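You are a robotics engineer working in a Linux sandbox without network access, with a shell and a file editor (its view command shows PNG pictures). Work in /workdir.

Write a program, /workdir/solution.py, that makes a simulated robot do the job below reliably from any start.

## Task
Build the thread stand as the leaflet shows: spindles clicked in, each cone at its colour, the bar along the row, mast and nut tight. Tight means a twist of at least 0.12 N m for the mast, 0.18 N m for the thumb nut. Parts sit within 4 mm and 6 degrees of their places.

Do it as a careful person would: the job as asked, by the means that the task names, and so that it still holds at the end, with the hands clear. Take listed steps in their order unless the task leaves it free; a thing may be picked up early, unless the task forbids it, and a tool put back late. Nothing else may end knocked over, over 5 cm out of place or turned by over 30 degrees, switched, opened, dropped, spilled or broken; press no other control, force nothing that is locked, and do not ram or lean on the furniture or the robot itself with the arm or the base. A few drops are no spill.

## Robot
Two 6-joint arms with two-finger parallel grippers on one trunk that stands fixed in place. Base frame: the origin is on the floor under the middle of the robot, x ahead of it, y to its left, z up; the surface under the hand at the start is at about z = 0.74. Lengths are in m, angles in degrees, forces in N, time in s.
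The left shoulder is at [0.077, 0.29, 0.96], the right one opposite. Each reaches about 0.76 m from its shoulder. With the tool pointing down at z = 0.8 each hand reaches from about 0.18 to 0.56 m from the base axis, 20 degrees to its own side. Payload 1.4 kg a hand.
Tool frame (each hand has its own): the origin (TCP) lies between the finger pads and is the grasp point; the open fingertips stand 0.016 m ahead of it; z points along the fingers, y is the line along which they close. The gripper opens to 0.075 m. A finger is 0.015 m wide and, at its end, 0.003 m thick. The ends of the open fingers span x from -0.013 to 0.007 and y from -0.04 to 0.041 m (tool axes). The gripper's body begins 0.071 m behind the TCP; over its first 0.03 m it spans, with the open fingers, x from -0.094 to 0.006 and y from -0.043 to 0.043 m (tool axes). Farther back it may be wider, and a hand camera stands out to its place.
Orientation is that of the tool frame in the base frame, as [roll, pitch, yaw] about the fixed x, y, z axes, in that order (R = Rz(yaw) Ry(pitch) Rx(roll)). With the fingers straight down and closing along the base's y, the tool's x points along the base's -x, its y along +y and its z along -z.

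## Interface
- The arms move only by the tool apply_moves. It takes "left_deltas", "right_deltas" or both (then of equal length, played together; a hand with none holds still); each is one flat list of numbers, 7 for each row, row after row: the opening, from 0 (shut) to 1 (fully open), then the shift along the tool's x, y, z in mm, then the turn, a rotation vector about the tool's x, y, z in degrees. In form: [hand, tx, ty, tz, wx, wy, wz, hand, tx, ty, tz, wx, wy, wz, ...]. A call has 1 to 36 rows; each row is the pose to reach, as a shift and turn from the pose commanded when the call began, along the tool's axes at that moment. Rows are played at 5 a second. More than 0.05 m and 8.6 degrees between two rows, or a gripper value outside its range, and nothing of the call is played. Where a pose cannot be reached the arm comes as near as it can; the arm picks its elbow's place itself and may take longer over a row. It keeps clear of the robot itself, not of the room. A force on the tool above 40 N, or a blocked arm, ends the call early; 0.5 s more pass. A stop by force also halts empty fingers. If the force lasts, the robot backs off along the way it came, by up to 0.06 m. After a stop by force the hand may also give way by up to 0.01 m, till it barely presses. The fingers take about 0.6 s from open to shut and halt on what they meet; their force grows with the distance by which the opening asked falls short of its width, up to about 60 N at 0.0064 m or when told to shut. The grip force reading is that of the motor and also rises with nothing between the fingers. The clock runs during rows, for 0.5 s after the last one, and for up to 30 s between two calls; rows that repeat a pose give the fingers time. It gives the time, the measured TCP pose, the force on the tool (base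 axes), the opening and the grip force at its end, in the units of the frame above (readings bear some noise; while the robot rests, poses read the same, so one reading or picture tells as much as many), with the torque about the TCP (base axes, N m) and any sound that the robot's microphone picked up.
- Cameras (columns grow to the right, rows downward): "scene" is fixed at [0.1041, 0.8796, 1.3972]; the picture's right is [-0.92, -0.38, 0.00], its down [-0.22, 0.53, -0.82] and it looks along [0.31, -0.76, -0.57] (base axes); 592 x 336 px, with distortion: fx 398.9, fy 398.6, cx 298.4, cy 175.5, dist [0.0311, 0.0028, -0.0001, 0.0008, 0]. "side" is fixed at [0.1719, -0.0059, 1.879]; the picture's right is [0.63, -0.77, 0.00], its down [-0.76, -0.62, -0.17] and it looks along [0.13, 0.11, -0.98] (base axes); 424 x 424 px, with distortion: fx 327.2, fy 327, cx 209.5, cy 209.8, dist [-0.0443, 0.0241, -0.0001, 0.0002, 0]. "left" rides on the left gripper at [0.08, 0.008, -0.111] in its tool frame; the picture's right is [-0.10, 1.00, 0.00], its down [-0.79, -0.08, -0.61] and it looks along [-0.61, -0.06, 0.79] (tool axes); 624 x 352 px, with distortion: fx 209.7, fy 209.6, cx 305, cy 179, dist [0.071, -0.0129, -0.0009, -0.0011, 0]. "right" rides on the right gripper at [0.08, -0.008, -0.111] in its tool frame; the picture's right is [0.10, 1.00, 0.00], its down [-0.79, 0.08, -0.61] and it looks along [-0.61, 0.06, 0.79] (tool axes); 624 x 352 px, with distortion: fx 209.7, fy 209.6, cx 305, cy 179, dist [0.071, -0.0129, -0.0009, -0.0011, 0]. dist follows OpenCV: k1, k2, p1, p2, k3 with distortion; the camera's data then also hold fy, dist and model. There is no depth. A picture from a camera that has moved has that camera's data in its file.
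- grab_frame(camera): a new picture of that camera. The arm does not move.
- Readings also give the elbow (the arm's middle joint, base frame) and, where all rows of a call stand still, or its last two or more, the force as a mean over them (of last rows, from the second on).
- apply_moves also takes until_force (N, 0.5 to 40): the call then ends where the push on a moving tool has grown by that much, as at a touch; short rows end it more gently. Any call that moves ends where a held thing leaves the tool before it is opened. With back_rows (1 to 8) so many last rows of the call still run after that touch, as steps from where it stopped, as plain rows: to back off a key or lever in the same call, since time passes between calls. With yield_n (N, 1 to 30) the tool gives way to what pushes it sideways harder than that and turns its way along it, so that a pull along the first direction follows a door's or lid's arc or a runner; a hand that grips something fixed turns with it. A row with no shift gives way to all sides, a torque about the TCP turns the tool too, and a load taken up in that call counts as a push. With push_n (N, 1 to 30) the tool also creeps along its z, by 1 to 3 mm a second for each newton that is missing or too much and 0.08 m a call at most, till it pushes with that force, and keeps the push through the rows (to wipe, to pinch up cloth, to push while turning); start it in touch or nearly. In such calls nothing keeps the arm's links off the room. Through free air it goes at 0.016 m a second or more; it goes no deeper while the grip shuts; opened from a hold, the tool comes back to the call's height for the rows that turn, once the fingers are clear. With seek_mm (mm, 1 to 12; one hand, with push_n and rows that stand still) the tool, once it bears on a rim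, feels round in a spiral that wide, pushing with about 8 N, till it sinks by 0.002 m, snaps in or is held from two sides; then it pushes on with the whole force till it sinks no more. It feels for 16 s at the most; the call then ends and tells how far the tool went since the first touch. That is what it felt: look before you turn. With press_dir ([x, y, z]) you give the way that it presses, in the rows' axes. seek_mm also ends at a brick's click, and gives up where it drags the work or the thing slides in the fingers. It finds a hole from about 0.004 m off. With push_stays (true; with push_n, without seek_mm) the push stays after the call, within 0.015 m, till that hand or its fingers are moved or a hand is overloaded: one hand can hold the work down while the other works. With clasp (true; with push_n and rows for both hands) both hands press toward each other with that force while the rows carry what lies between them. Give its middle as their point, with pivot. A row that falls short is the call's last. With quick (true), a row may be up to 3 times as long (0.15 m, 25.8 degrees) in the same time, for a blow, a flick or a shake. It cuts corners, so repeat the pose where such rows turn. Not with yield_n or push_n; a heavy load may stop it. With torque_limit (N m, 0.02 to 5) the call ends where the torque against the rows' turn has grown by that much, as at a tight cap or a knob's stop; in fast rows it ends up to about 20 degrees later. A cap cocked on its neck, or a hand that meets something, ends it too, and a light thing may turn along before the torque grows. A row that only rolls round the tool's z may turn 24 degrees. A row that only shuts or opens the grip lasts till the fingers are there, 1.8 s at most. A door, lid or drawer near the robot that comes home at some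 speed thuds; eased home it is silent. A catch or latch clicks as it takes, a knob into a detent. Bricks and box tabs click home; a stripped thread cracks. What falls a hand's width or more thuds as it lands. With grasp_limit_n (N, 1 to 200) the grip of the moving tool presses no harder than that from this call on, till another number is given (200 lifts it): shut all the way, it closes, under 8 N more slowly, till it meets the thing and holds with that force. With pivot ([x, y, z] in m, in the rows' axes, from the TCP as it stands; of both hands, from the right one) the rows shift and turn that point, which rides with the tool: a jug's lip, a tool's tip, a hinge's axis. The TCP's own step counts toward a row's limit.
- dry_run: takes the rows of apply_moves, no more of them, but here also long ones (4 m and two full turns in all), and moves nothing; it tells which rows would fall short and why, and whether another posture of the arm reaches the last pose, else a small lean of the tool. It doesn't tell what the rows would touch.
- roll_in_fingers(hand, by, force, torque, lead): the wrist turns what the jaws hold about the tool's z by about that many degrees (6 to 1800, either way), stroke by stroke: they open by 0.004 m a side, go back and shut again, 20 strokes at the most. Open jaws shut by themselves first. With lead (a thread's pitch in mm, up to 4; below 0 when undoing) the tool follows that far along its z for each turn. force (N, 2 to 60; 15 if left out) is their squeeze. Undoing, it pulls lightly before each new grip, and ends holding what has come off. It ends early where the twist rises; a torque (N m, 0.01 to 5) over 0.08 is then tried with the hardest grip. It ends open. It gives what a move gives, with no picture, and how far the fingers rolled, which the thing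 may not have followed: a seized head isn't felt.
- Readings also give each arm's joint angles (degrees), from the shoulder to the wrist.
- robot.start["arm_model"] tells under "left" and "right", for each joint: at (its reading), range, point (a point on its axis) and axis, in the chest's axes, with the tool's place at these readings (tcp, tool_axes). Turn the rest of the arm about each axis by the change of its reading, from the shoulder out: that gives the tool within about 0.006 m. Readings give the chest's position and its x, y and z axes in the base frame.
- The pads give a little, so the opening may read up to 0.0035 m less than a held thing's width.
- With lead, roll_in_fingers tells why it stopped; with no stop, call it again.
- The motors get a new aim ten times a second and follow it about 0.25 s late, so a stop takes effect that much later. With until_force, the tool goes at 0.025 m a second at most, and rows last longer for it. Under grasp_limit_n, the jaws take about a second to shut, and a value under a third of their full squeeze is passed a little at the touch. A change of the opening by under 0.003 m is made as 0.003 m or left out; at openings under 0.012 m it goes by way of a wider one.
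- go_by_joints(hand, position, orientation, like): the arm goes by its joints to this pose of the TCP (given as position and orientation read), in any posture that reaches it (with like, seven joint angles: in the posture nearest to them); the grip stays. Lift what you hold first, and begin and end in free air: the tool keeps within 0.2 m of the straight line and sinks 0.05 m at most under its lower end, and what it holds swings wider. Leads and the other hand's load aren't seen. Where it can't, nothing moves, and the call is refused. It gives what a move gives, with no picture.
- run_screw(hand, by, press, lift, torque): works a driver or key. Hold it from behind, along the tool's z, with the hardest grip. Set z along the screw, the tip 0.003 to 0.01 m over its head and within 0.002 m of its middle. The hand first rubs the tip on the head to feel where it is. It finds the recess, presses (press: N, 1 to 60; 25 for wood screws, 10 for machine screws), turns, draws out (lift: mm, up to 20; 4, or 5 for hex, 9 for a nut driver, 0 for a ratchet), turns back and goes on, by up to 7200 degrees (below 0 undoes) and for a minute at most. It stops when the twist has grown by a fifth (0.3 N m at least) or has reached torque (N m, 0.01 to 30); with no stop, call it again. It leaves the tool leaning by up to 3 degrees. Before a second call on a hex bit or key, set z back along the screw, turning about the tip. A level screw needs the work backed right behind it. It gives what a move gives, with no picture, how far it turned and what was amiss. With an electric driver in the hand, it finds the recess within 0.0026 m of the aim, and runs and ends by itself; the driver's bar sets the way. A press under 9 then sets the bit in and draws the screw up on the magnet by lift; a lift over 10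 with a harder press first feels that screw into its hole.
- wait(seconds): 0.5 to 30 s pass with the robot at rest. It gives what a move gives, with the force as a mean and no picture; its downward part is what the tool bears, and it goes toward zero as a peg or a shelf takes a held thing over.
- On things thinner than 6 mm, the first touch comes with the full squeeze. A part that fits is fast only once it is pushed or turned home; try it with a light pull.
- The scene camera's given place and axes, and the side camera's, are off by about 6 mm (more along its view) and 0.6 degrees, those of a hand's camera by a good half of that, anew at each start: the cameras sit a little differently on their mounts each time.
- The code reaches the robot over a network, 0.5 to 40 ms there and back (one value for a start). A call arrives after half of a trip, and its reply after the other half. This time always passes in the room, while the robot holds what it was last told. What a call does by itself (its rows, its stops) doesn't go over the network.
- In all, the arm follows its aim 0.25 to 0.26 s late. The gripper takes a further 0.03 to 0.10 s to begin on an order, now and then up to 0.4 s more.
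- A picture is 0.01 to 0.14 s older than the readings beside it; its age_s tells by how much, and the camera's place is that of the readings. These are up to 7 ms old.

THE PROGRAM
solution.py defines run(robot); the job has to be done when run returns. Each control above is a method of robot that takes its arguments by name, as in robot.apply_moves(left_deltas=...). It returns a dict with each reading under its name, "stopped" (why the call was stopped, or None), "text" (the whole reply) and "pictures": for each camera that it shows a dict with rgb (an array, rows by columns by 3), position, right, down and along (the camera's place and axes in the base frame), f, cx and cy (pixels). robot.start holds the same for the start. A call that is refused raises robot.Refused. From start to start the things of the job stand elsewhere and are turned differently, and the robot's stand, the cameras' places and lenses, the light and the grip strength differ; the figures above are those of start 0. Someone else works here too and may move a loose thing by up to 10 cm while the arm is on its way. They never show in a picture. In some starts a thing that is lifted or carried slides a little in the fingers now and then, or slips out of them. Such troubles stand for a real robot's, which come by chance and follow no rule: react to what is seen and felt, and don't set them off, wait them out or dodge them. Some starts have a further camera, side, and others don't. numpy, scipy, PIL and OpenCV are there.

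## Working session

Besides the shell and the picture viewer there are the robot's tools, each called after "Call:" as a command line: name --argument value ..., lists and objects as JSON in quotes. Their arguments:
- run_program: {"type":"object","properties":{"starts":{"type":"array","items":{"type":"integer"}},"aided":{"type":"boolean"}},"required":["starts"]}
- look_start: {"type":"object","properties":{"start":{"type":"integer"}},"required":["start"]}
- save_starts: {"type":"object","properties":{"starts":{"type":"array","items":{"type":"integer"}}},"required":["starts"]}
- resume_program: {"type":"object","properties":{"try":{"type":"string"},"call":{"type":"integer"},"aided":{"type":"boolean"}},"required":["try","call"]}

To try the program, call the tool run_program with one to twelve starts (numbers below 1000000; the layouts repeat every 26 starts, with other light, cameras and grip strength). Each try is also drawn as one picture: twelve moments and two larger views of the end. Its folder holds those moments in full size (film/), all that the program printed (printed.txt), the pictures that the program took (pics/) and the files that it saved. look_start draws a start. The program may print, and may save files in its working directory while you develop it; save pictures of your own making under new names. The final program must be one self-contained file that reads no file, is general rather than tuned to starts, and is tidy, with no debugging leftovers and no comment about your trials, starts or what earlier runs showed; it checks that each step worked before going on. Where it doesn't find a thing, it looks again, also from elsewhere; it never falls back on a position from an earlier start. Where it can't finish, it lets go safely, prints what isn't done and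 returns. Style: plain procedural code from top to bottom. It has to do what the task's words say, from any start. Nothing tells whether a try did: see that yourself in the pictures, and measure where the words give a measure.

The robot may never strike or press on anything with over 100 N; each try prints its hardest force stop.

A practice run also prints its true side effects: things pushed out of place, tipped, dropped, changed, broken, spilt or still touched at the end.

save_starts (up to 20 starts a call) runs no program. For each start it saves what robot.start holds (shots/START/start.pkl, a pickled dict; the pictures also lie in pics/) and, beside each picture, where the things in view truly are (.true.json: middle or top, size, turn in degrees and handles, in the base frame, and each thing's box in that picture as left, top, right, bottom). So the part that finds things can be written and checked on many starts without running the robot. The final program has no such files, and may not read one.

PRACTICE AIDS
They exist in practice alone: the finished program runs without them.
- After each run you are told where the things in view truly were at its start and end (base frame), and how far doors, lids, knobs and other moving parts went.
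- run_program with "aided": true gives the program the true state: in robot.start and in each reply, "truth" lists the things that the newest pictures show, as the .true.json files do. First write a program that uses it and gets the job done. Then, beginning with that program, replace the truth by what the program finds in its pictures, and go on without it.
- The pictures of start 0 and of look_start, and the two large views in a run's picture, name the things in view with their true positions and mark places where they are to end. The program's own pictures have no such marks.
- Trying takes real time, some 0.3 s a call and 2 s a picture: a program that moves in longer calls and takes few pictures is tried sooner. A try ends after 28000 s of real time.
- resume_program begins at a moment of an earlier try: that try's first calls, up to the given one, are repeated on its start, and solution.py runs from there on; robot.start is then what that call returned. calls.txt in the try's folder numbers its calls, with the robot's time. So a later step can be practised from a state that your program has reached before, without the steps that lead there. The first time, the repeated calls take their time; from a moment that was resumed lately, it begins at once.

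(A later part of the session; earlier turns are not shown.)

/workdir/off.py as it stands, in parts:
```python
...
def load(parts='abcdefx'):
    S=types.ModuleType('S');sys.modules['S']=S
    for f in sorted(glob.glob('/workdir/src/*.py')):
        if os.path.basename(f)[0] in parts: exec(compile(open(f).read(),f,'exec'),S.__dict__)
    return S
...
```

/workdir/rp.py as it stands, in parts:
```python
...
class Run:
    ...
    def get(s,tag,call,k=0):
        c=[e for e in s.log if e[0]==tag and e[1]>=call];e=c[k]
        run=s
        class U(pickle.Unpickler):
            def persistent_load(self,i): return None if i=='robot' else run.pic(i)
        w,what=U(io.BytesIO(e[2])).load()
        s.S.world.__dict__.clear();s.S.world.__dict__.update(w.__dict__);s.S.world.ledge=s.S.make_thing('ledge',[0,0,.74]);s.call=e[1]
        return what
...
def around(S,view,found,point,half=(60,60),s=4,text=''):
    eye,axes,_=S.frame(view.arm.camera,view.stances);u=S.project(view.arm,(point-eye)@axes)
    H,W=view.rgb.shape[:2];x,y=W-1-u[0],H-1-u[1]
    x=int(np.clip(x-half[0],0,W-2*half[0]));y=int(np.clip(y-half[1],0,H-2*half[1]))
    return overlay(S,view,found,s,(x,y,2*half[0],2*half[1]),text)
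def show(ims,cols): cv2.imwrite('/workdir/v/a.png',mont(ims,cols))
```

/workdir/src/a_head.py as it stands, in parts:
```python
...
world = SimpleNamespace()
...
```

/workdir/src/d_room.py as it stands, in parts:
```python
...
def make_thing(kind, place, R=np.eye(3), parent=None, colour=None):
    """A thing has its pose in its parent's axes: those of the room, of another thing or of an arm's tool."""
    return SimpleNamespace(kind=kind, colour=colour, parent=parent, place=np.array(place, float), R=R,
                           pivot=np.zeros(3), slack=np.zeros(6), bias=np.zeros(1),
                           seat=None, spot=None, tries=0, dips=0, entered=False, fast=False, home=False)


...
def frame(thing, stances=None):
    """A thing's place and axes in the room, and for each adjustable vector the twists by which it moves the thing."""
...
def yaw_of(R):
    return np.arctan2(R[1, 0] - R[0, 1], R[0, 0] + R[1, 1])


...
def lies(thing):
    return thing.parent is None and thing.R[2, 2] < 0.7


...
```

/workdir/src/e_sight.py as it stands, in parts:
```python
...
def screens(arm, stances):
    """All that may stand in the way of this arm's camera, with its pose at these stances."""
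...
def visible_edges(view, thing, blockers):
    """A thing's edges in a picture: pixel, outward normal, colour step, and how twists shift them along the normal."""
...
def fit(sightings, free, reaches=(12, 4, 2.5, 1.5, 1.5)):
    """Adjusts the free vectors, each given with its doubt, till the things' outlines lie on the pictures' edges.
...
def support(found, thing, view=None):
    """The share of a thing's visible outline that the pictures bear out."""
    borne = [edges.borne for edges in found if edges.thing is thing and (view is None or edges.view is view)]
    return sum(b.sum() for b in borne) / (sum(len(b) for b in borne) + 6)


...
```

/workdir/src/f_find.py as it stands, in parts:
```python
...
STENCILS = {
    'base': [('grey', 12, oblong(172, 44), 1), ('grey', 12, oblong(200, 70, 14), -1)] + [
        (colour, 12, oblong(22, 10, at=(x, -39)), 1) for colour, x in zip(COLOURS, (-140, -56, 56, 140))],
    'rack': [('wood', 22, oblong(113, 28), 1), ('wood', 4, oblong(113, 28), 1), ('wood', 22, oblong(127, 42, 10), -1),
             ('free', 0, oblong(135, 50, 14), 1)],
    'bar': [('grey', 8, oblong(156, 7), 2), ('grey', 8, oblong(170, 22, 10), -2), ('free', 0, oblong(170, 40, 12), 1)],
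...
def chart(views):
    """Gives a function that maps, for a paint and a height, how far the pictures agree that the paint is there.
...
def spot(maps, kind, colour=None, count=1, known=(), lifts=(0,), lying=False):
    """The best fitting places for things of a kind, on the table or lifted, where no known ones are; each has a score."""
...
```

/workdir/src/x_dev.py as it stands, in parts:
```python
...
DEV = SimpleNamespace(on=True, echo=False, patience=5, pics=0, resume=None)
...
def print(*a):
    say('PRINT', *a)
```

```bash
cd /workdir; cat w4.py; cat rp.py; cat lg.sh; for s in 0 3; do echo == $s; grep -E "DROP|PRINT|pose|plan" runs/049_start$s/log.txt | cut -c1-200 | head -40; done
```

```text
from rp import *
import time
S=load('abcdefghijx');S.DEV.on=False
ims=[]
for n,c in eval(sys.argv[1]):
    R=Run(n,S);S.say=lambda *a:(print(' ',*a) if 'pose' in a[0] else None)
    views,=R.get('stock',c);t=time.time();S.take_stock(views);t1=time.time()
    print(n,R.call,[(x.kind[:3],round(x.borne,2)) for x in S.world.things if hasattr(x,'borne') and x.parent is None])
    S.look_closely=lambda *a:(print('  close look'),[])[1]
    S.seek_fallen(views);print('%.1f %.1f s'%(t1-t,time.time()-t1))
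    for p in S.world.things:
        if hasattr(p,'guess'):
            vs=sorted([v for v in views if len(S.visible_edges(v,p,S.screens(v.arm,v.stances)).pixels)>8],key=lambda v:np.linalg.norm(S.frame(v.arm.camera,v.stances)[0]-p.place))[:3]
            found=S.fit([(v,[p]) for v in vs],[(p.slack,1e-6)]+[(v.stances[v.arm.name].play,S.PLAY) for v in vs],(4,2,1.5))
            ims+=[around(S,v,found,p.guess.place,(50,40),4,'%s %.2f'%(p.kind,S.support(found,p,v))) for v in vs]
if ims:show(ims,3)
"replay of snapshots"
import sys,pickle,io,glob,os,numpy as np,cv2
from off import *
def many(p):
    out=[];f=open(p,'rb')
    while True:
        try:out.append(pickle.load(f))
        except EOFError:return out
class Run:
    def __init__(s,name,S=None):
        s.dir='/workdir/runs/'+name;s.S=S or load('abcdefghijx');s.S.DEV.on=False
        s.log=many(s.dir+'/log.pkl')
        if isinstance(s.log[0],list):s.log=s.log[0]
        s.files=sorted((f for f in glob.glob(s.dir+'/pics/*.png') if not os.path.basename(f).startswith('000')),key=lambda f:int(os.path.basename(f).split('_')[0]))
        s.cache={}
        s.start=None
    def pic(s,i):
        if i not in s.cache:s.cache[i]=cv2.imread(s.files[i])[...,::-1].copy()
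        return s.cache[i]
    def get(s,tag,call,k=0):
        c=[e for e in s.log if e[0]==tag and e[1]>=call];e=c[k]
        run=s
        class U(pickle.Unpickler):
            def persistent_load(self,i): return None if i=='robot' else run.pic(i)
        w,what=U(io.BytesIO(e[2])).load()
        s.S.world.__dict__.clear();s.S.world.__dict__.update(w.__dict__);s.S.world.ledge=s.S.make_thing('ledge',[0,0,.74]);s.call=e[1]
        return what
    def calls(s,tag,a=0,b=1e9): return [e[1] for e in s.log if e[0]==tag and a<=e[1]<=b]
def around(S,view,found,point,half=(60,60),s=4,text=''):
    eye,axes,_=S.frame(view.arm.camera,view.stances);u=S.project(view.arm,(point-eye)@axes)
    H,W=view.rgb.shape[:2];x,y=W-1-u[0],H-1-u[1]
    x=int(np.clip(x-half[0],0,W-2*half[0]));y=int(np.clip(y-half[1],0,H-2*half[1]))
    return overlay(S,view,found,s,(x,y,2*half[0],2*half[1]),text)
def show(ims,cols): cv2.imwrite('/workdir/v/a.png',mont(ims,cols))
#!/bin/bash
# lg.sh run from to [keep]
if [ -z "$4" ]; then grep -v "score\|in rack\|calibrated\|borne" runs/$1/log.txt; else cat runs/$1/log.txt; fi | awk -v a=$2 -v b=$3 '$1>=a && $1<=b' | sed 's/  */ /g; s/\[ /[/g' | cut -c1-170
== 0
  63  198.1 plan spindle [557.5   -8.05 750.  ] -0.056 cost 0.5
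  73  238.8 DROP spindle [480.  -0. 840.] axis [ 0.01 -0.    1.  ]
  76  246.3 PRINT setback: dev drop
 112  330.6    pose spindle [639. 105. 753.] stencil 0.79 lies [642.46 169.69 759.68] [ 0.02 -1.   -0.03] borne 0.50 9.5(L-89) 2.7(L-94) -0.2(L83) -0.4(L84)
 112  330.6    pose spindle [639. 165. 753.] stencil 0.70 lies [639.49 215.94 759.89] [ 0.03 -1.   -0.03] borne 0.44 3.8(L-88) -1.8(L-89) -2.6(L96) -4.7(L-94)
 112  330.6    pose spindle [633. 240. 753.] stencil 0.70 lies [639.74 281.19 759.29] [-0.05 -1.   -0.04] borne 0.45 7.7(L-93) 4.8(L83) 0.1(L88) -1.3(L75)
 112  330.6    pose spindle [639.  45. 753.] stencil 0.65 lies [642.26  -5.51 759.6 ] [ 0.01  1.   -0.03] borne 0.30 -6.2(L89) -9.9(L-88) -10.4(L87) -11.9(L86)
 112  330.6    pose spindle [375.  45. 753.] stencil 0.56 lies [371.15  85.07 759.19] [ 0.05 -1.   -0.03] borne 0.25 -6.0(L-87) -7.3(L91) -9.1(L93) -11.3(L88)
 112  330.6    pose spindle [375. 105. 753.] stencil 0.53 lies [372.4  141.7  759.12] [ 0.06 -1.   -0.03] borne 0.27 -4.4(L-87) -8.0(L95) -9.2(L-92) -11.6(L91)
 112  330.6    pose spindle [348. 672. 753.] stencil 0.48 lies [299.93 671.23 758.8 ] [ 1.    0.02 -0.03] borne 0.52 8.2(L1) 8.1(L177) 7.0(L178) 5.9(L1)
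 112  330.6    pose spindle [501. 288. 753.] stencil 0.48 lies [462.79 334.55 759.75] [ 0.57 -0.82 -0.04] borne 0.41 2.8(L-55) 2.6(L126) 0.9(L135) 0.6(L134)
 123  380.4    pose spindle [643.64 119.73 753.  ] stencil 0.00 lies [636.02 159.62 759.43] [ 0.06 -1.   -0.03] borne 0.81 41.7(L-86) 40.9(L89) 39.8(L90) 39.1(L89)
 123  380.4 plan spindle [636.02 159.62 759.43] -0.056 cost 50.0
 123  380.4 PRINT setback: no spindle can be brought to its seat
 153  452.9    pose spindle [639.  93. 753.] stencil 0.71 lies [630.53  38.73 770.63] [ 0.25  0.93 -0.28] borne 0.47 0.2(L74) 0.2(L-92) -0.6(L84) -0.7(L-90)
 153  452.9    pose spindle [639. 153. 753.] stencil 0.65 lies [636.91  91.98 759.51] [ 0.12  0.99 -0.03] borne 0.47 7.3(L83) 5.3(L91) 0.0(L-89) -1.5(L-87)
 153  452.9    pose spindle [639.  33. 753.] stencil 0.59 lies [641.91  92.4  759.49] [ 0.07 -1.   -0.03] borne 0.38 0.6(L-86) -2.0(L88) -5.9(L89) -6.7(L-84)
 153  452.9    pose spindle [636. 216. 753.] stencil 0.59 lies [644.98 164.4  759.19] [-0.08  1.   -0.04] borne 0.48 7.8(L94) 1.0(L-81) 0.1(L95) -1.2(L95)
 153  452.9    pose spindle [375. 102. 753.] stencil 0.52 lies [370.14 139.52 759.27] [ 0.05 -1.   -0.03] borne 0.26 -5.5(L-87) -7.3(L87) -9.6(L91) -11.2(L-87)
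 153  452.9    pose spindle [375.  42. 753.] stencil 0.50 lies [371.39  82.89 758.93] [ 0.07 -1.   -0.03] borne 0.27 -5.1(L-86) -6.5(L-88) -8.9(L86) -12.2(L95)
 153  452.9    pose spindle [639. 672. 740.] stencil 0.46 lies [678.93 672.17 746.04] [-1.    0.06 -0.03] borne 0.52 10.2(L176) 4.3(L3) 4.2(L2) 2.1(L0)
 153  452.9    pose spindle [501. 288. 753.] stencil 0.45 lies [516.66 250.25 757.85] [-0.48  0.88 -0.03] borne 0.46 6.2(L118) 3.1(L128) 2.5(L-51) 1.1(L129)
 157  486.2    pose spindle [629.05 675.12 740.  ] stencil 0.00 lies [582.87 677.81 744.73] [ 1.   -0.01 -0.03] borne 0.45 6.2(L-1) 4.6(L-0) 2.3(L179) 1.2(L1)
 157  486.2 plan spindle [582.87 677.81 744.73] -0.056 cost 50.0
 157  486.2 PRINT setback: no spindle can be brought to its seat
 190  565.5    pose spindle [639.  78. 753.] stencil 0.73 lies [638.88  19.28 759.51] [ 0.12  0.99 -0.04] borne 0.35 -3.2(L83) -7.0(L71) -7.3(L86) -9.7(L79)
 190  565.5    pose spindle [639. 138. 753.] stencil 0.65 lies [639.2   99.62 758.92] [ 0.08  1.   -0.04] borne 0.45 5.8(L85) 5.6(L-93) 4.5(L-93) 2.1(L78)
 190  565.5    pose spindle [633. 237. 753.] stencil 0.63 lies [628.8  193.45 763.56] [ 0.23  0.95 -0.2 ] borne 0.47 -0.4(L75) -0.8(L-90) -2.0(L86) -3.0(L84)
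 190  565.5    pose spindle [639.  18. 753.] stencil 0.62 lies [643.97 -30.07 766.73] [ 0.1   0.97 -0.23] borne 0.44 -2.4(L83) -8.0(L90) -8.9(L88) -9.0(L90)
 190  565.5    pose spindle [375. 102. 753.] stencil 0.52 lies [383.07 158.98 741.57] [ 0.01 -1.    0.01] borne 0.00 -7.5(L-90) -10.0(L-86) -10.5(L92) -10.7(L-88)
 190  565.5    pose spindle [375.  42. 753.] stencil 0.49 lies [370.6   81.44 759.19] [ 0.04 -1.   -0.03] borne 0.24 -6.2(L-88) -8.0(L-91) -9.4(L89) -11.7(L-89)
 190  565.5    pose spindle [504. 288. 753.] stencil 0.45 lies [538.24 261.61 758.69] [-0.74  0.67 -0.04] borne 0.38 0.4(L138) 0.0(L141) -0.7(L-43) -1.0(L141)
 190  565.5    pose spindle [336. 174. 753.] stencil 0.44 lies [327.41 235.71 759.69] [ 0.03 -1.   -0.03] borne 0.45 5.9(L-88) -0.7(L-84) -1.1(L-88) -3.5(L-84)
 201  620.4    pose spindle [328.89 185.76 753.  ] stencil 0.00 lies [329.64 133.28 755.9 ] [-0.02  1.   -0.03] borne 0.44 2.6(L91) 2.2(L-89) -0.6(L91) -2.1(L-88)
 211  645.1    pose spindle [643.18 149.43 753.  ] stencil 0.00 lies [639.85  99.04 758.35] [ 0.03  1.   -0.04] borne 0.83 44.3(L88) 41.8(L89) 39.6(L89) 33.5(L90)
 211  645.1 plan spindle [639.85  99.04 758.35] -0.056 cost 50.0
 211  645.1 PRINT setback: no spindle can be brought to its seat
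== 3
  66  216.2 plan spindle [495.46   7.1  750.  ] 0.056 cost 0.4
  86  271.2 DROP spindle [440. 250. 840.] axis [ 0. -0.  1.]
  89  278.6 PRINT setback: dev drop
 122  352.4    pose spindle [603. -57. 753.] stencil 0.73 lies [602.11 -23.26 758.73] [ 0.11 -0.99 -0.04] borne 0.44 4.2(L-84) 0.5(L-82) -3.7(L88) -6.0(L86)
 122  352.4    pose spindle [603.   3. 753.] stencil 0.67 lies [605.88  51.66 760.  ] [ 0.   -1.   -0.04] borne 0.47 4.8(L-90) 1.1(L93) -0.7(L87) -3.5(L84)
 122  352.4    pose spindle [603.  84. 753.] stencil 0.66 lies [600.02  22.99 759.82] [ 0.16  0.99 -0.03] borne 0.34 -4.6(L80) -9.7(L-88) -13.4(L-91) -13.6(L87)
 122  352.4    pose spindle [603. 150. 753.] stencil 0.61 lies [608.99 112.62 758.64] [-0.01  1.   -0.03] borne 0.46 6.1(L90) 6.0(L88) 0.7(L-86) -0.3(L93)
 122  352.4    pose spindle [603. 225. 753.] stencil 0.56 lies [602.14 269.92 760.2 ] [ 0.02 -1.   -0.04] borne 0.59 12.2(L-89) 10.8(L87) 7.2(L86) 4.5(L89)
 122  352.4    pose spindle [342.  39. 753.] stencil 0.53 lies [345.82  -8.83 759.69] [-0.05  1.   -0.04] borne 0.27 -4.5(L93) -4.7(L-88) -8.9(L90) -10.1(L99)
 122  352.4    pose spindle [342. -21. 753.] stencil 0.51 lies [336.94  25.29 759.53] [ 0.08 -1.   -0.04] borne 0.21 -10.4(L-86) -10.6(L-89) -11.0(L89) -11.7(L91)
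 122  352.4    pose spindle [ 171. -558.  753.] stencil 0.45 lies [ 132.02 -556.3   759.25] [ 1.   -0.08 -0.04] borne 0.69 17.7(L-5) 13.4(L-178) 11.1(L-177) 10.5(L-180)
 132  403.1    pose spindle [ 181.83 -560.19  753.  ] stencil 0.00 lies [ 131.81 -560.7   763.26] [ 1.   -0.07 -0.04] borne 0.27 -21.4(L-4) -21.9(L-2) -23.4(L-5) -23.4(L-5)
 142  428.0    pose spindle [603.27 219.96 753.  ] stencil 0.00 lies [603.63 159.34 759.34] [ 0.05  1.   -0.03] borne 0.79 30.2(L87) 29.4(L-88) 27.8(L-89) 27.4(L-88)
 142  428.0 plan spindle [603.63 159.34 759.34] 0.056 cost 50.0
 142  428.0 PRINT setback: no spindle can be brought to its seat
 177  512.0    pose spindle [603. -66. 753.] stencil 0.67 lies [ 603.34 -118.99  759.25] [ 0.05  1.   -0.03] borne 0.48 7.9(L87) 5.3(L-88) 1.7(L89) -4.6(L-88)
 177  512.0    pose spindle [603. 228. 753.] stencil 0.64 lies [598.63 262.19 760.06] [ 0.04 -1.   -0.04] borne 0.58 9.9(L-88) 7.5(L87) 2.5(L89) 1.6(L-82)
 177  512.0    pose spindle [603.  -6. 753.] stencil 0.61 lies [606.77  45.14 758.92] [ 0.02 -1.   -0.03] borne 0.30 -7.7(L-89) -8.2(L-85) -8.3(L84) -11.7(L86)
 177  512.0    pose spindle [603.  78. 753.] stencil 0.60 lies [607.53 118.59 759.39] [ 0.04 -1.   -0.04] borne 0.54 10.0(L-88) 0.7(L-85) -1.1(L-86) -2.3(L85)
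 177  512.0    pose spindle [603. 141. 753.] stencil 0.58 lies [602.37 203.83 760.73] [ 0.02 -1.   -0.04] borne 0.57 14.2(L-89) 7.7(L-86) 6.4(L-88) 6.2(L87)
 177  512.0    pose spindle [174. 396. 740.] stencil 0.52 lies [173.11 361.86 745.85] [ 0.02  1.   -0.03] borne 0.34 -1.1(L88) -1.1(L-93) -1.6(L-91) -1.7(L88)
 177  512.0    pose spindle [342.  42. 753.] stencil 0.51 lies [337.53  80.96 759.16] [ 0.04 -1.   -0.03] borne 0.24 -9.5(L-88) -9.9(L-90) -10.0(L87) -10.9(L89)
 177  512.0    pose spindle [450. 609. 753.] stencil 0.50 lies [383.16 614.44 759.42] [ 1.   -0.01 -0.03] borne 0.52 10.5(L-1) 9.0(L-1) 8.0(L177) 6.8(L177)
 187  559.7    pose spindle [603.62 153.88 753.  ] stencil 0.00 lies [605.78 215.56 758.64] [ 0.02 -1.   -0.03] borne 0.80 36.4(L-89) 36.1(L-88) 35.7(L-89) 33.4(L87)
 187  559.7 plan spindle [605.78 215.56 758.64] 0.056 cost 50.0
 187  559.7 PRINT setback: no spindle can be brought to its seat
 217  631.5    pose spindle [603. -63. 753.] stencil 0.61 lies [606.33 -11.81 760.49] [ 0.01 -1.   -0.04] borne 0.52 10.2(L-89) 5.4(L87) 5.4(L-86) 4.1(L97)
 217  631.5    pose spindle [465. 612. 753.] stencil 0.57 lies [500.41 614.75 757.95] [-1.    0.04 -0.03] borne 0.48 7.4(L177) 3.3(L0) 2.8(L1) 1.5(L2)
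 217  631.5    pose spindle [603.  -3. 753.] stencil 0.51 lies [601.41 -54.18 759.13] [ 0.1   0.99 -0.03] borne 0.26 -9.2(L84) -9.8(L88) -12.7(L72) -12.9(L-86)
 217  631.5    pose spindle [339.  42. 753.] stencil 0.50 lies [340.78  80.5  759.27] [-0.02 -1.   -0.03] borne 0.25 -7.9(L-91) -8.9(L90) -9.1(L89) -10.6(L-89)
 217  631.5    pose spindle [603.  60. 753.] stencil 0.48 lies [604.7   14.47 759.26] [ 0.08  1.   -0.03] borne 0.42 1.4(L85) -0.2(L-93) -5.0(L85) -6.5(L-89)
 217  631.5    pose spindle [342. -18. 753.] stencil 0.46 lies [337.47 -53.69 759.4 ] [ 0.06  1.   -0.04] borne 0.28 -4.0(L86) -9.2(L-92) -9.4(L-88) -9.5(L89)
 217  631.5    pose spindle [603. 237. 753.] stencil 0.43 lies [603.17 281.87 759.54] [ 0.04 -1.   -0.03] borne 0.51 8.4(L-88) 5.0(L88) 1.6(L-88) 1.5(L-88)
 217  631.5    pose spindle [603. 120. 753.] stencil 0.39 lies [603.55 185.3  760.15] [ 0.07 -1.   -0.04] borne 0.43 4.7(L-86) 1.6(L-94) 0.6(L81) -2.6(L74)
 227  676.3    pose spindle [606.87 -61.78 753.  ] stencil 0.00 lies [610.9  -24.38 759.87] [ 0.02 -1.   -0.03] borne 0.78 32.3(L-89) 31.0(L88) 29.8(L-89) 27.4(L88)
 227  676.3 plan spindle [610.9  -24.38 759.87] 0.056 cost 50.0
 227  676.3 PRINT setback: no spindle can be brought to its seat
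```

```bash
cd /workdir; export OMP_NUM_THREADS=1 OPENBLAS_NUM_THREADS=1; cat > w11.py <<'E'
from rp import *
S=load('abcdefghijx');S.DEV.on=False
ims=[]
for n,c,pt in (('049_start0',112,(.486,.001,.79)),('049_start3',122,(.448,.255,.79))):
    R=Run(n,S);views,=R.get('seek',c);pt=np.array(pt)
    print([(t.kind,(t.place*1000).round(),round(S.yaw_of(t.R)/S.DEG)) for t in S.world.things if t.kind in('leaflet','base','rack')])
    p=S.make_thing('spindle',[*pt[:2],.74])
    vs=sorted([v for v in views if len(S.visible_edges(v,p,S.screens(v.arm,v.stances)).pixels)>8],key=lambda v:np.linalg.norm(S.frame(v.arm.camera,v.stances)[0]-p.place))
    print(len(vs))
    ims+=[around(S,v,[],pt,(60,60),3,'') for v in vs[:8]]
show(ims,4)
E
python3 w11.py
```

```text
[('base', array([376.,  76., 740.]), -89), ('leaflet', array([660., 105., 740.]), -90), ('rack', array([573., -97., 740.]), -80)]
8
[('base', array([342.,  14., 740.]), -90), ('leaflet', array([624.,  75., 740.]), -90), ('rack', array([489., -81., 740.]), -97)]
9
```

View /workdir/v/a.png

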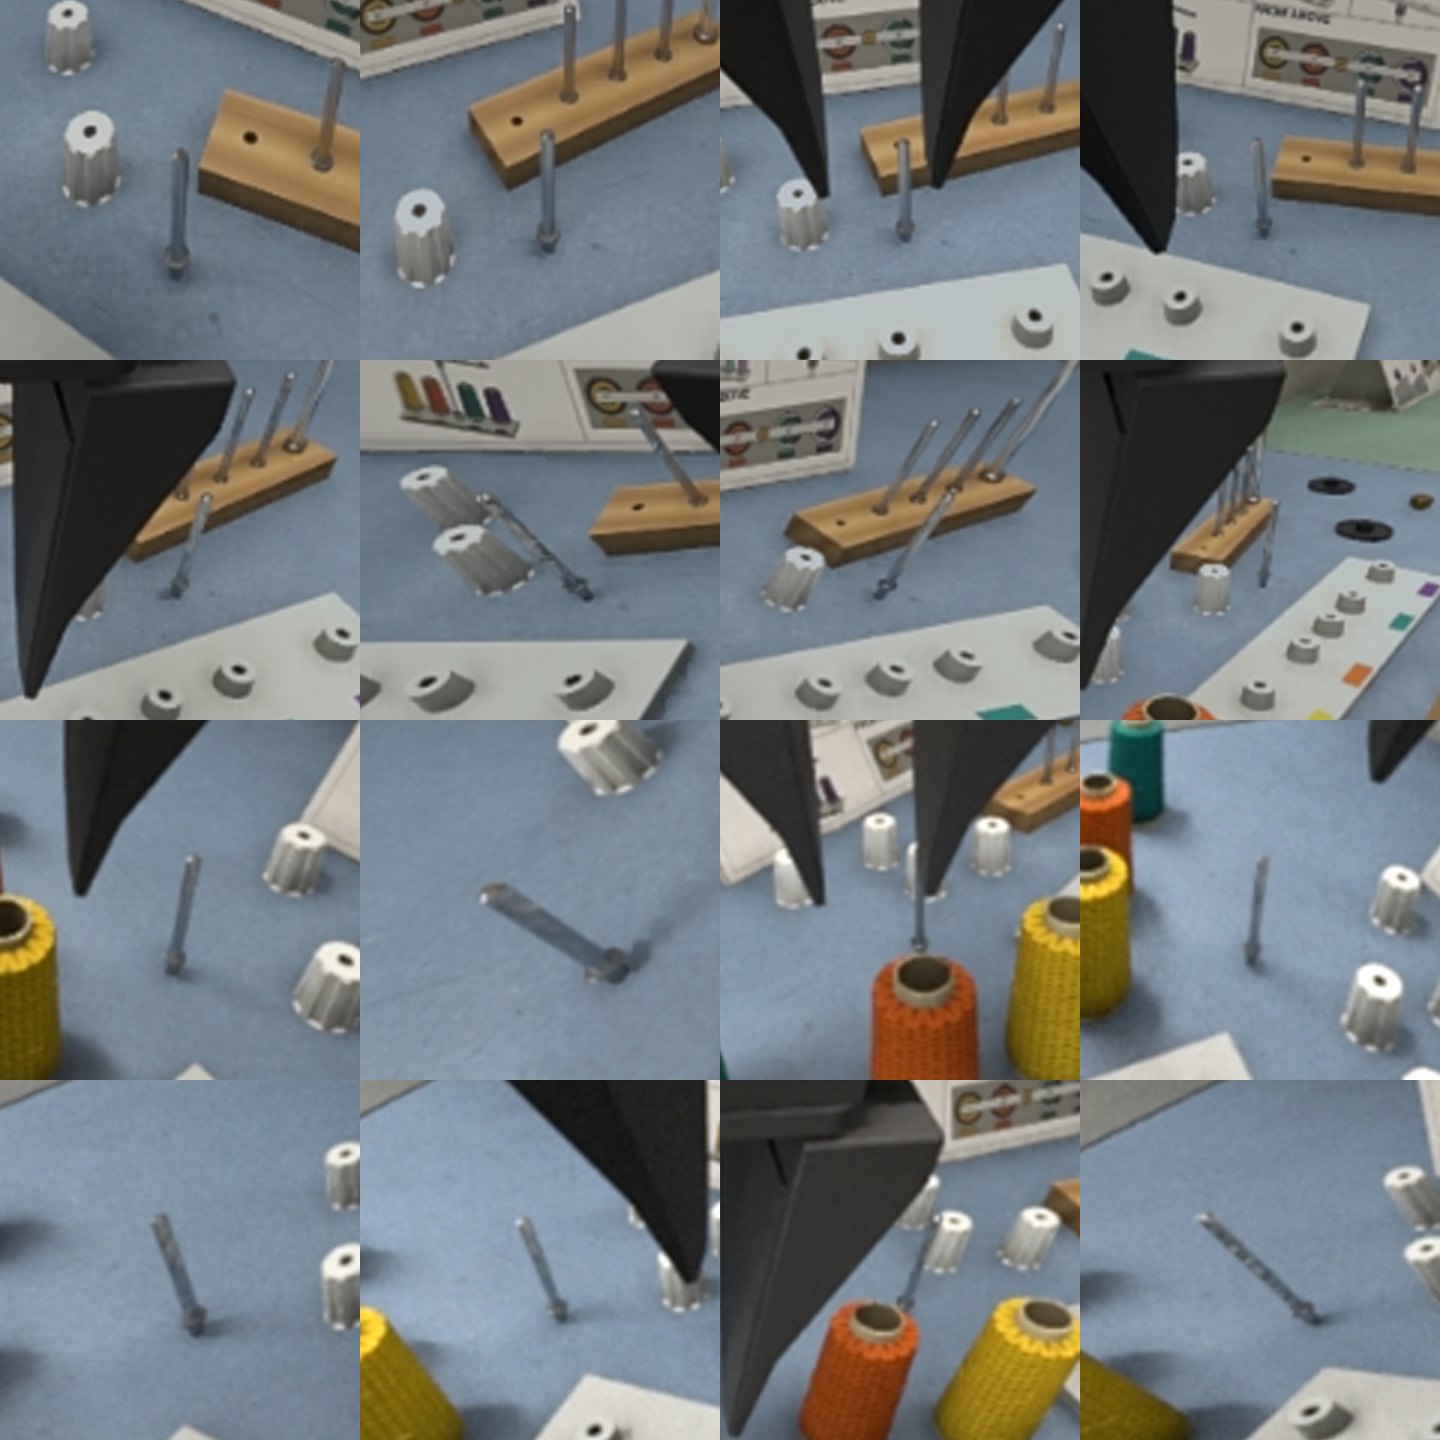

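```bash
cd /workdir; export OMP_NUM_THREADS=1 OPENBLAS_NUM_THREADS=1; cat > w12.py <<'E'
from rp import *
import time
S=load('abcdefghijx');S.DEV.on=False
disc=S.disc
cands={
'a':[('thin',z,disc(0,3),1) for z in (8,14,35,60,85)]+[('thin',50,disc(12,22),-1)],
'b':[('thin',z,disc(0,3),1) for z in (12,40,65,90)]+[('thin',z,disc(12,22),-1) for z in (12,40,65,90)],
'c':[('thin',z,disc(0,3),1) for z in (12,35,60,85)]+[('thin',z,disc(10,20),-2) for z in (12,60)]+[('free',0,disc(10,20),1)],
}
for n,c,pt in (('049_start0',112,(.486,.001)),('049_start0',153,(.486,.001)),('049_start0',190,(.486,.001)),('049_start3',122,(.448,.255)),('049_start3',177,(.448,.255)),('049_start3',217,(.448,.255))):
    R=Run(n,S);views,=R.get('seek',c);pt=np.array(pt)
    maps=S.chart(views)
    for k,st in cands.items():
        S.STENCILS['spindle']=st
        g=S.spot(maps,'spindle',None,5,S.world.things,(0,))
        print(n,c,k,' '.join('%s%.2f(%d,%d)'%('*'*int(np.linalg.norm(t.place[:2]-pt)<.012),t.score,*(t.place[:2]*1000)) for t in g))
E
python3 w12.py
```

```text
049_start0 112 a *0.77(480,0) 0.68(195,-422) 0.66(636,207) 0.63(195,-512) 0.58(624,-41)
049_start0 112 b *0.72(480,0) 0.71(636,204) 0.68(195,-509) 0.67(618,-44) 0.67(198,-425)
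049_start0 112 c *0.68(480,0) 0.67(636,204) 0.60(195,-512) 0.60(636,162) 0.59(636,15)
049_start0 153 a *0.78(480,0) 0.67(201,-533) 0.66(321,-533) 0.64(198,-407) 0.62(636,207)
049_start0 153 b 0.75(321,-533) 0.74(201,-533) *0.74(480,0) 0.71(273,-533) 0.68(198,-452)
049_start0 153 c *0.69(480,0) 0.63(321,-533) 0.63(636,207) 0.62(264,-533) 0.61(636,165)
049_start0 190 a *0.75(480,0) 0.66(636,204) 0.64(144,507) 0.61(150,465) 0.60(204,393)
049_start0 190 b *0.72(480,0) 0.69(636,213) 0.68(195,-521) 0.65(150,459) 0.65(204,396)
049_start0 190 c *0.68(480,0) 0.67(636,204) 0.62(636,162) 0.60(636,75) 0.58(204,432)
049_start3 122 a 0.94(438,246) 0.76(585,168) 0.75(153,441) 0.63(156,483) 0.57(360,282)
049_start3 122 b 0.88(438,246) 0.71(153,444) 0.67(600,192) 0.66(600,-104) 0.64(360,276)
049_start3 122 c 0.81(438,246) 0.62(153,441) 0.60(600,-98) 0.59(600,45) 0.59(582,171)
049_start3 177 a 0.91(438,246) 0.70(165,483) 0.68(153,444) 0.67(585,168) 0.64(522,165)
049_start3 177 b 0.86(438,246) 0.68(519,165) 0.67(600,-71) 0.66(600,-26) 0.65(600,24)
049_start3 177 c 0.81(438,246) 0.62(600,-74) 0.62(600,21) 0.60(600,-29) 0.59(522,165)
049_start3 217 a 0.87(438,246) 0.74(156,555) 0.66(156,597) 0.65(159,417) 0.62(378,324)
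049_start3 217 b *0.83(438,249) 0.79(156,552) 0.74(156,594) 0.71(159,408) 0.67(600,24)
049_start3 217 c *0.78(438,249) 0.68(156,543) 0.64(156,594) 0.61(600,24) 0.59(159,417)
```

```bash
cd /workdir; export OMP_NUM_THREADS=1 OPENBLAS_NUM_THREADS=1; cat > w13.py <<'E'
from rp import *
S=load('abcdefghijx');S.DEV.on=False
ims=[]
for n,c in (('049_start0',123),('049_start3',142)):
    R=Run(n,S);R.get('plan',c)
    p=[t for t in S.world.things if t.kind=='spindle' and S.lies(t)][0]
    place,Rp=p.place.copy(),p.R.copy()
    k=[i for i,e in enumerate([e for e in R.log if e[0]=='fit' and e[1]>=c]) if e[1]==c][-1]
    sightings,free,reaches=R.get('fit',c,k)
    p=S.make_thing('spindle',place,Rp)
    vs=[v for v,_ in sightings]
    found=S.fit([(v,[p]) for v in vs],[(p.slack,1e-6)]+[(v.stances[v.arm.name].play,3*S.PLAY+.2*S.DEG) for v in vs],(4,2,1.5))
    ims+=[around(S,v,found,p.place+p.R[:,2]*.05,(90,60),3,'%.2f'%S.support(found,p,v)) for v in vs[:3]]
show(ims,3)
E
python3 w13.py; python3 - <<'E'
import json,glob
for f in sorted(glob.glob('/workdir/shots/0/*.true.json')+glob.glob('/workdir/shots/0/pics/*.true.json'))[:4]:
    d=json.load(open(f))
    d=d if isinstance(d,list) else d.get('things',d)
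    print(f,[t for t in d if 'leaf' in str(t)][:1])
E
```

```text
/workdir/shots/0/pics/000_left.true.json []
/workdir/shots/0/pics/000_right.true.json []
/workdir/shots/0/pics/000_scene.true.json []
/workdir/shots/0/pics/000_side.true.json []
```

View /workdir/v/a.png

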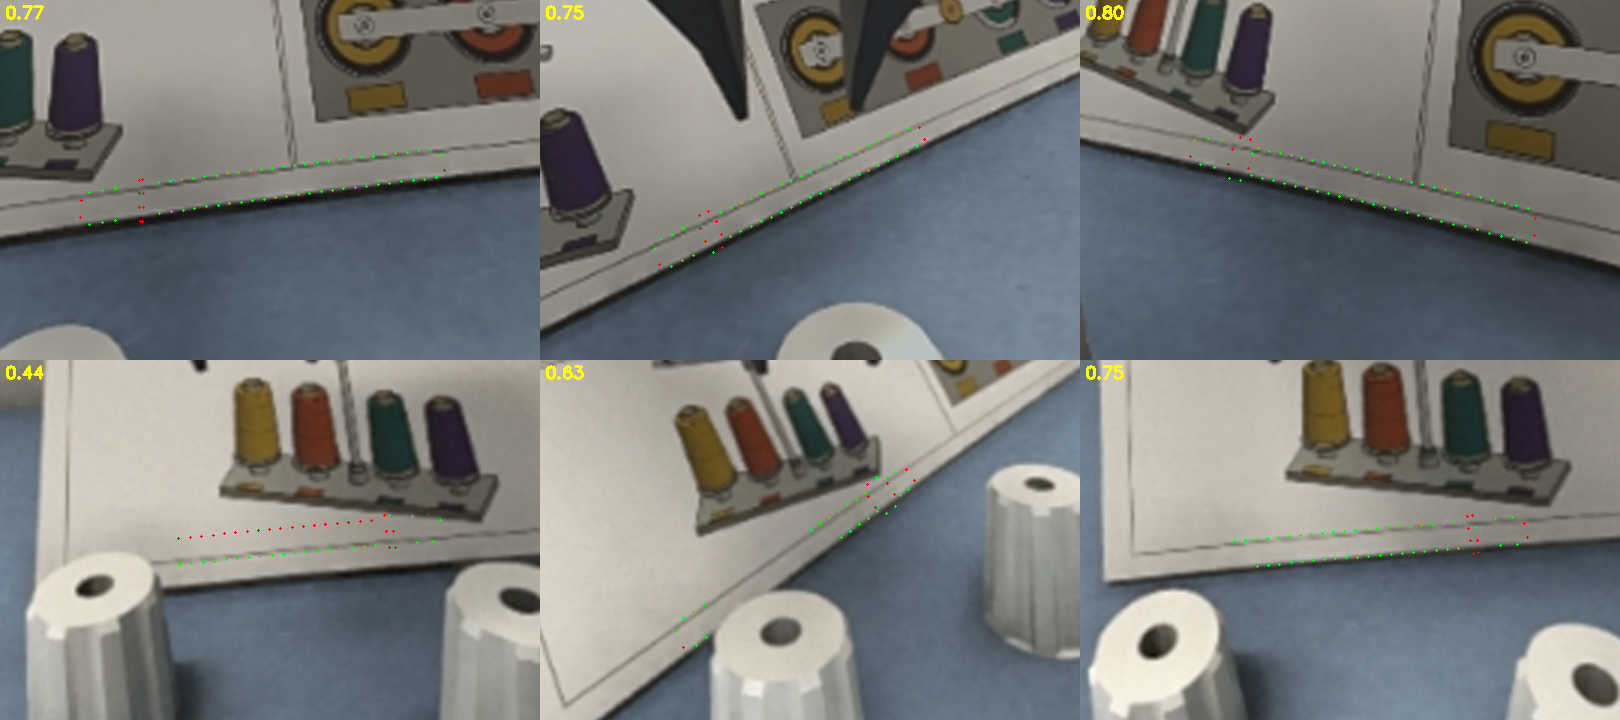

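```bash
cd /workdir; cat m_tmp.py | head -3; grep -H -E "pose (spindle|mast)" runs/04[5-9]*/log.txt | grep "stencil 0.00" | grep -v "049_start[03]/" | cut -c1-220; grep -H "DROP" runs/04[5-9]*/log.txt | cut -c1-150
```

```text
TESTS = {0: ('spindle', 0, 1), 3: ('spindle', 0, 2), 4: ('spindle', -50, 0), 5: ('spindle', 50, 3), 6: ('adapter', -60, 1), 7: ('adapter', 45, 2), 8: ('adapter', -60, 3), 9: ('cone', -45, 1), 10: ('cone', 40, 0), 11: ('mast', 0, 0), 12: ('nut', -65, 0), 13: ('bar', 0, 0)}
KIND, TILT, SEAT = TESTS[int(os.getcwd().rpartition('start')[2])]
runs/049_start4/log.txt: 125  379.8    pose spindle [464.28 292.02 740.  ] stencil 0.00 lies [442.06 336.97 745.2 ] [ 0.46 -0.89 -0.04] borne 0.73 37.7(L-63) 36.2(L-63) 33.1(L-63) 32.0(L-62)
runs/047_start11/log.txt:  73  227.9 DROP mast [ 520. -350.  860.]
runs/047_start13/log.txt:  71  227.1 DROP mast [ 520. -350.  860.]
runs/047_start23/log.txt:  69  215.1 DROP mast [ 520. -200.  860.]
runs/049_start0/log.txt:  73  238.8 DROP spindle [480.  -0. 840.] axis [ 0.01 -0.    1.  ]
runs/049_start10/log.txt: 183  479.1 DROP cone [440. 350. 770.] axis [-0.24 -0.58  0.77]
runs/049_start11/log.txt:  75  245.6 NO DROP
runs/049_start12/log.txt: 278  708.0 DROP nut [ 360. -350.  770.] axis [ 0.29 -0.86  0.43]
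runs/049_start13/log.txt: 204  547.2 DROP bar [ 480. -400.  840.] axis [ 0.01 -0.    1.  ]
runs/049_start3/log.txt:  86  271.2 DROP spindle [440. 250. 840.] axis [ 0. -0.  1.]
runs/049_start4/log.txt:  81  253.9 DROP spindle [440. 350. 770.] axis [ 0.35 -0.69  0.63]
runs/049_start5/log.txt:  71  226.6 NO DROP
runs/049_start6/log.txt: 171  449.9 DROP adapter [480. 300. 770.] axis [-0.13 -0.86  0.5 ]
runs/049_start7/log.txt: 200  474.5 NO DROP
runs/049_start8/log.txt: 180  456.9 DROP adapter [480. 150. 770.] axis [0.24 0.83 0.5 ]
runs/049_start9/log.txt: 274  627.0 NO DROP
```

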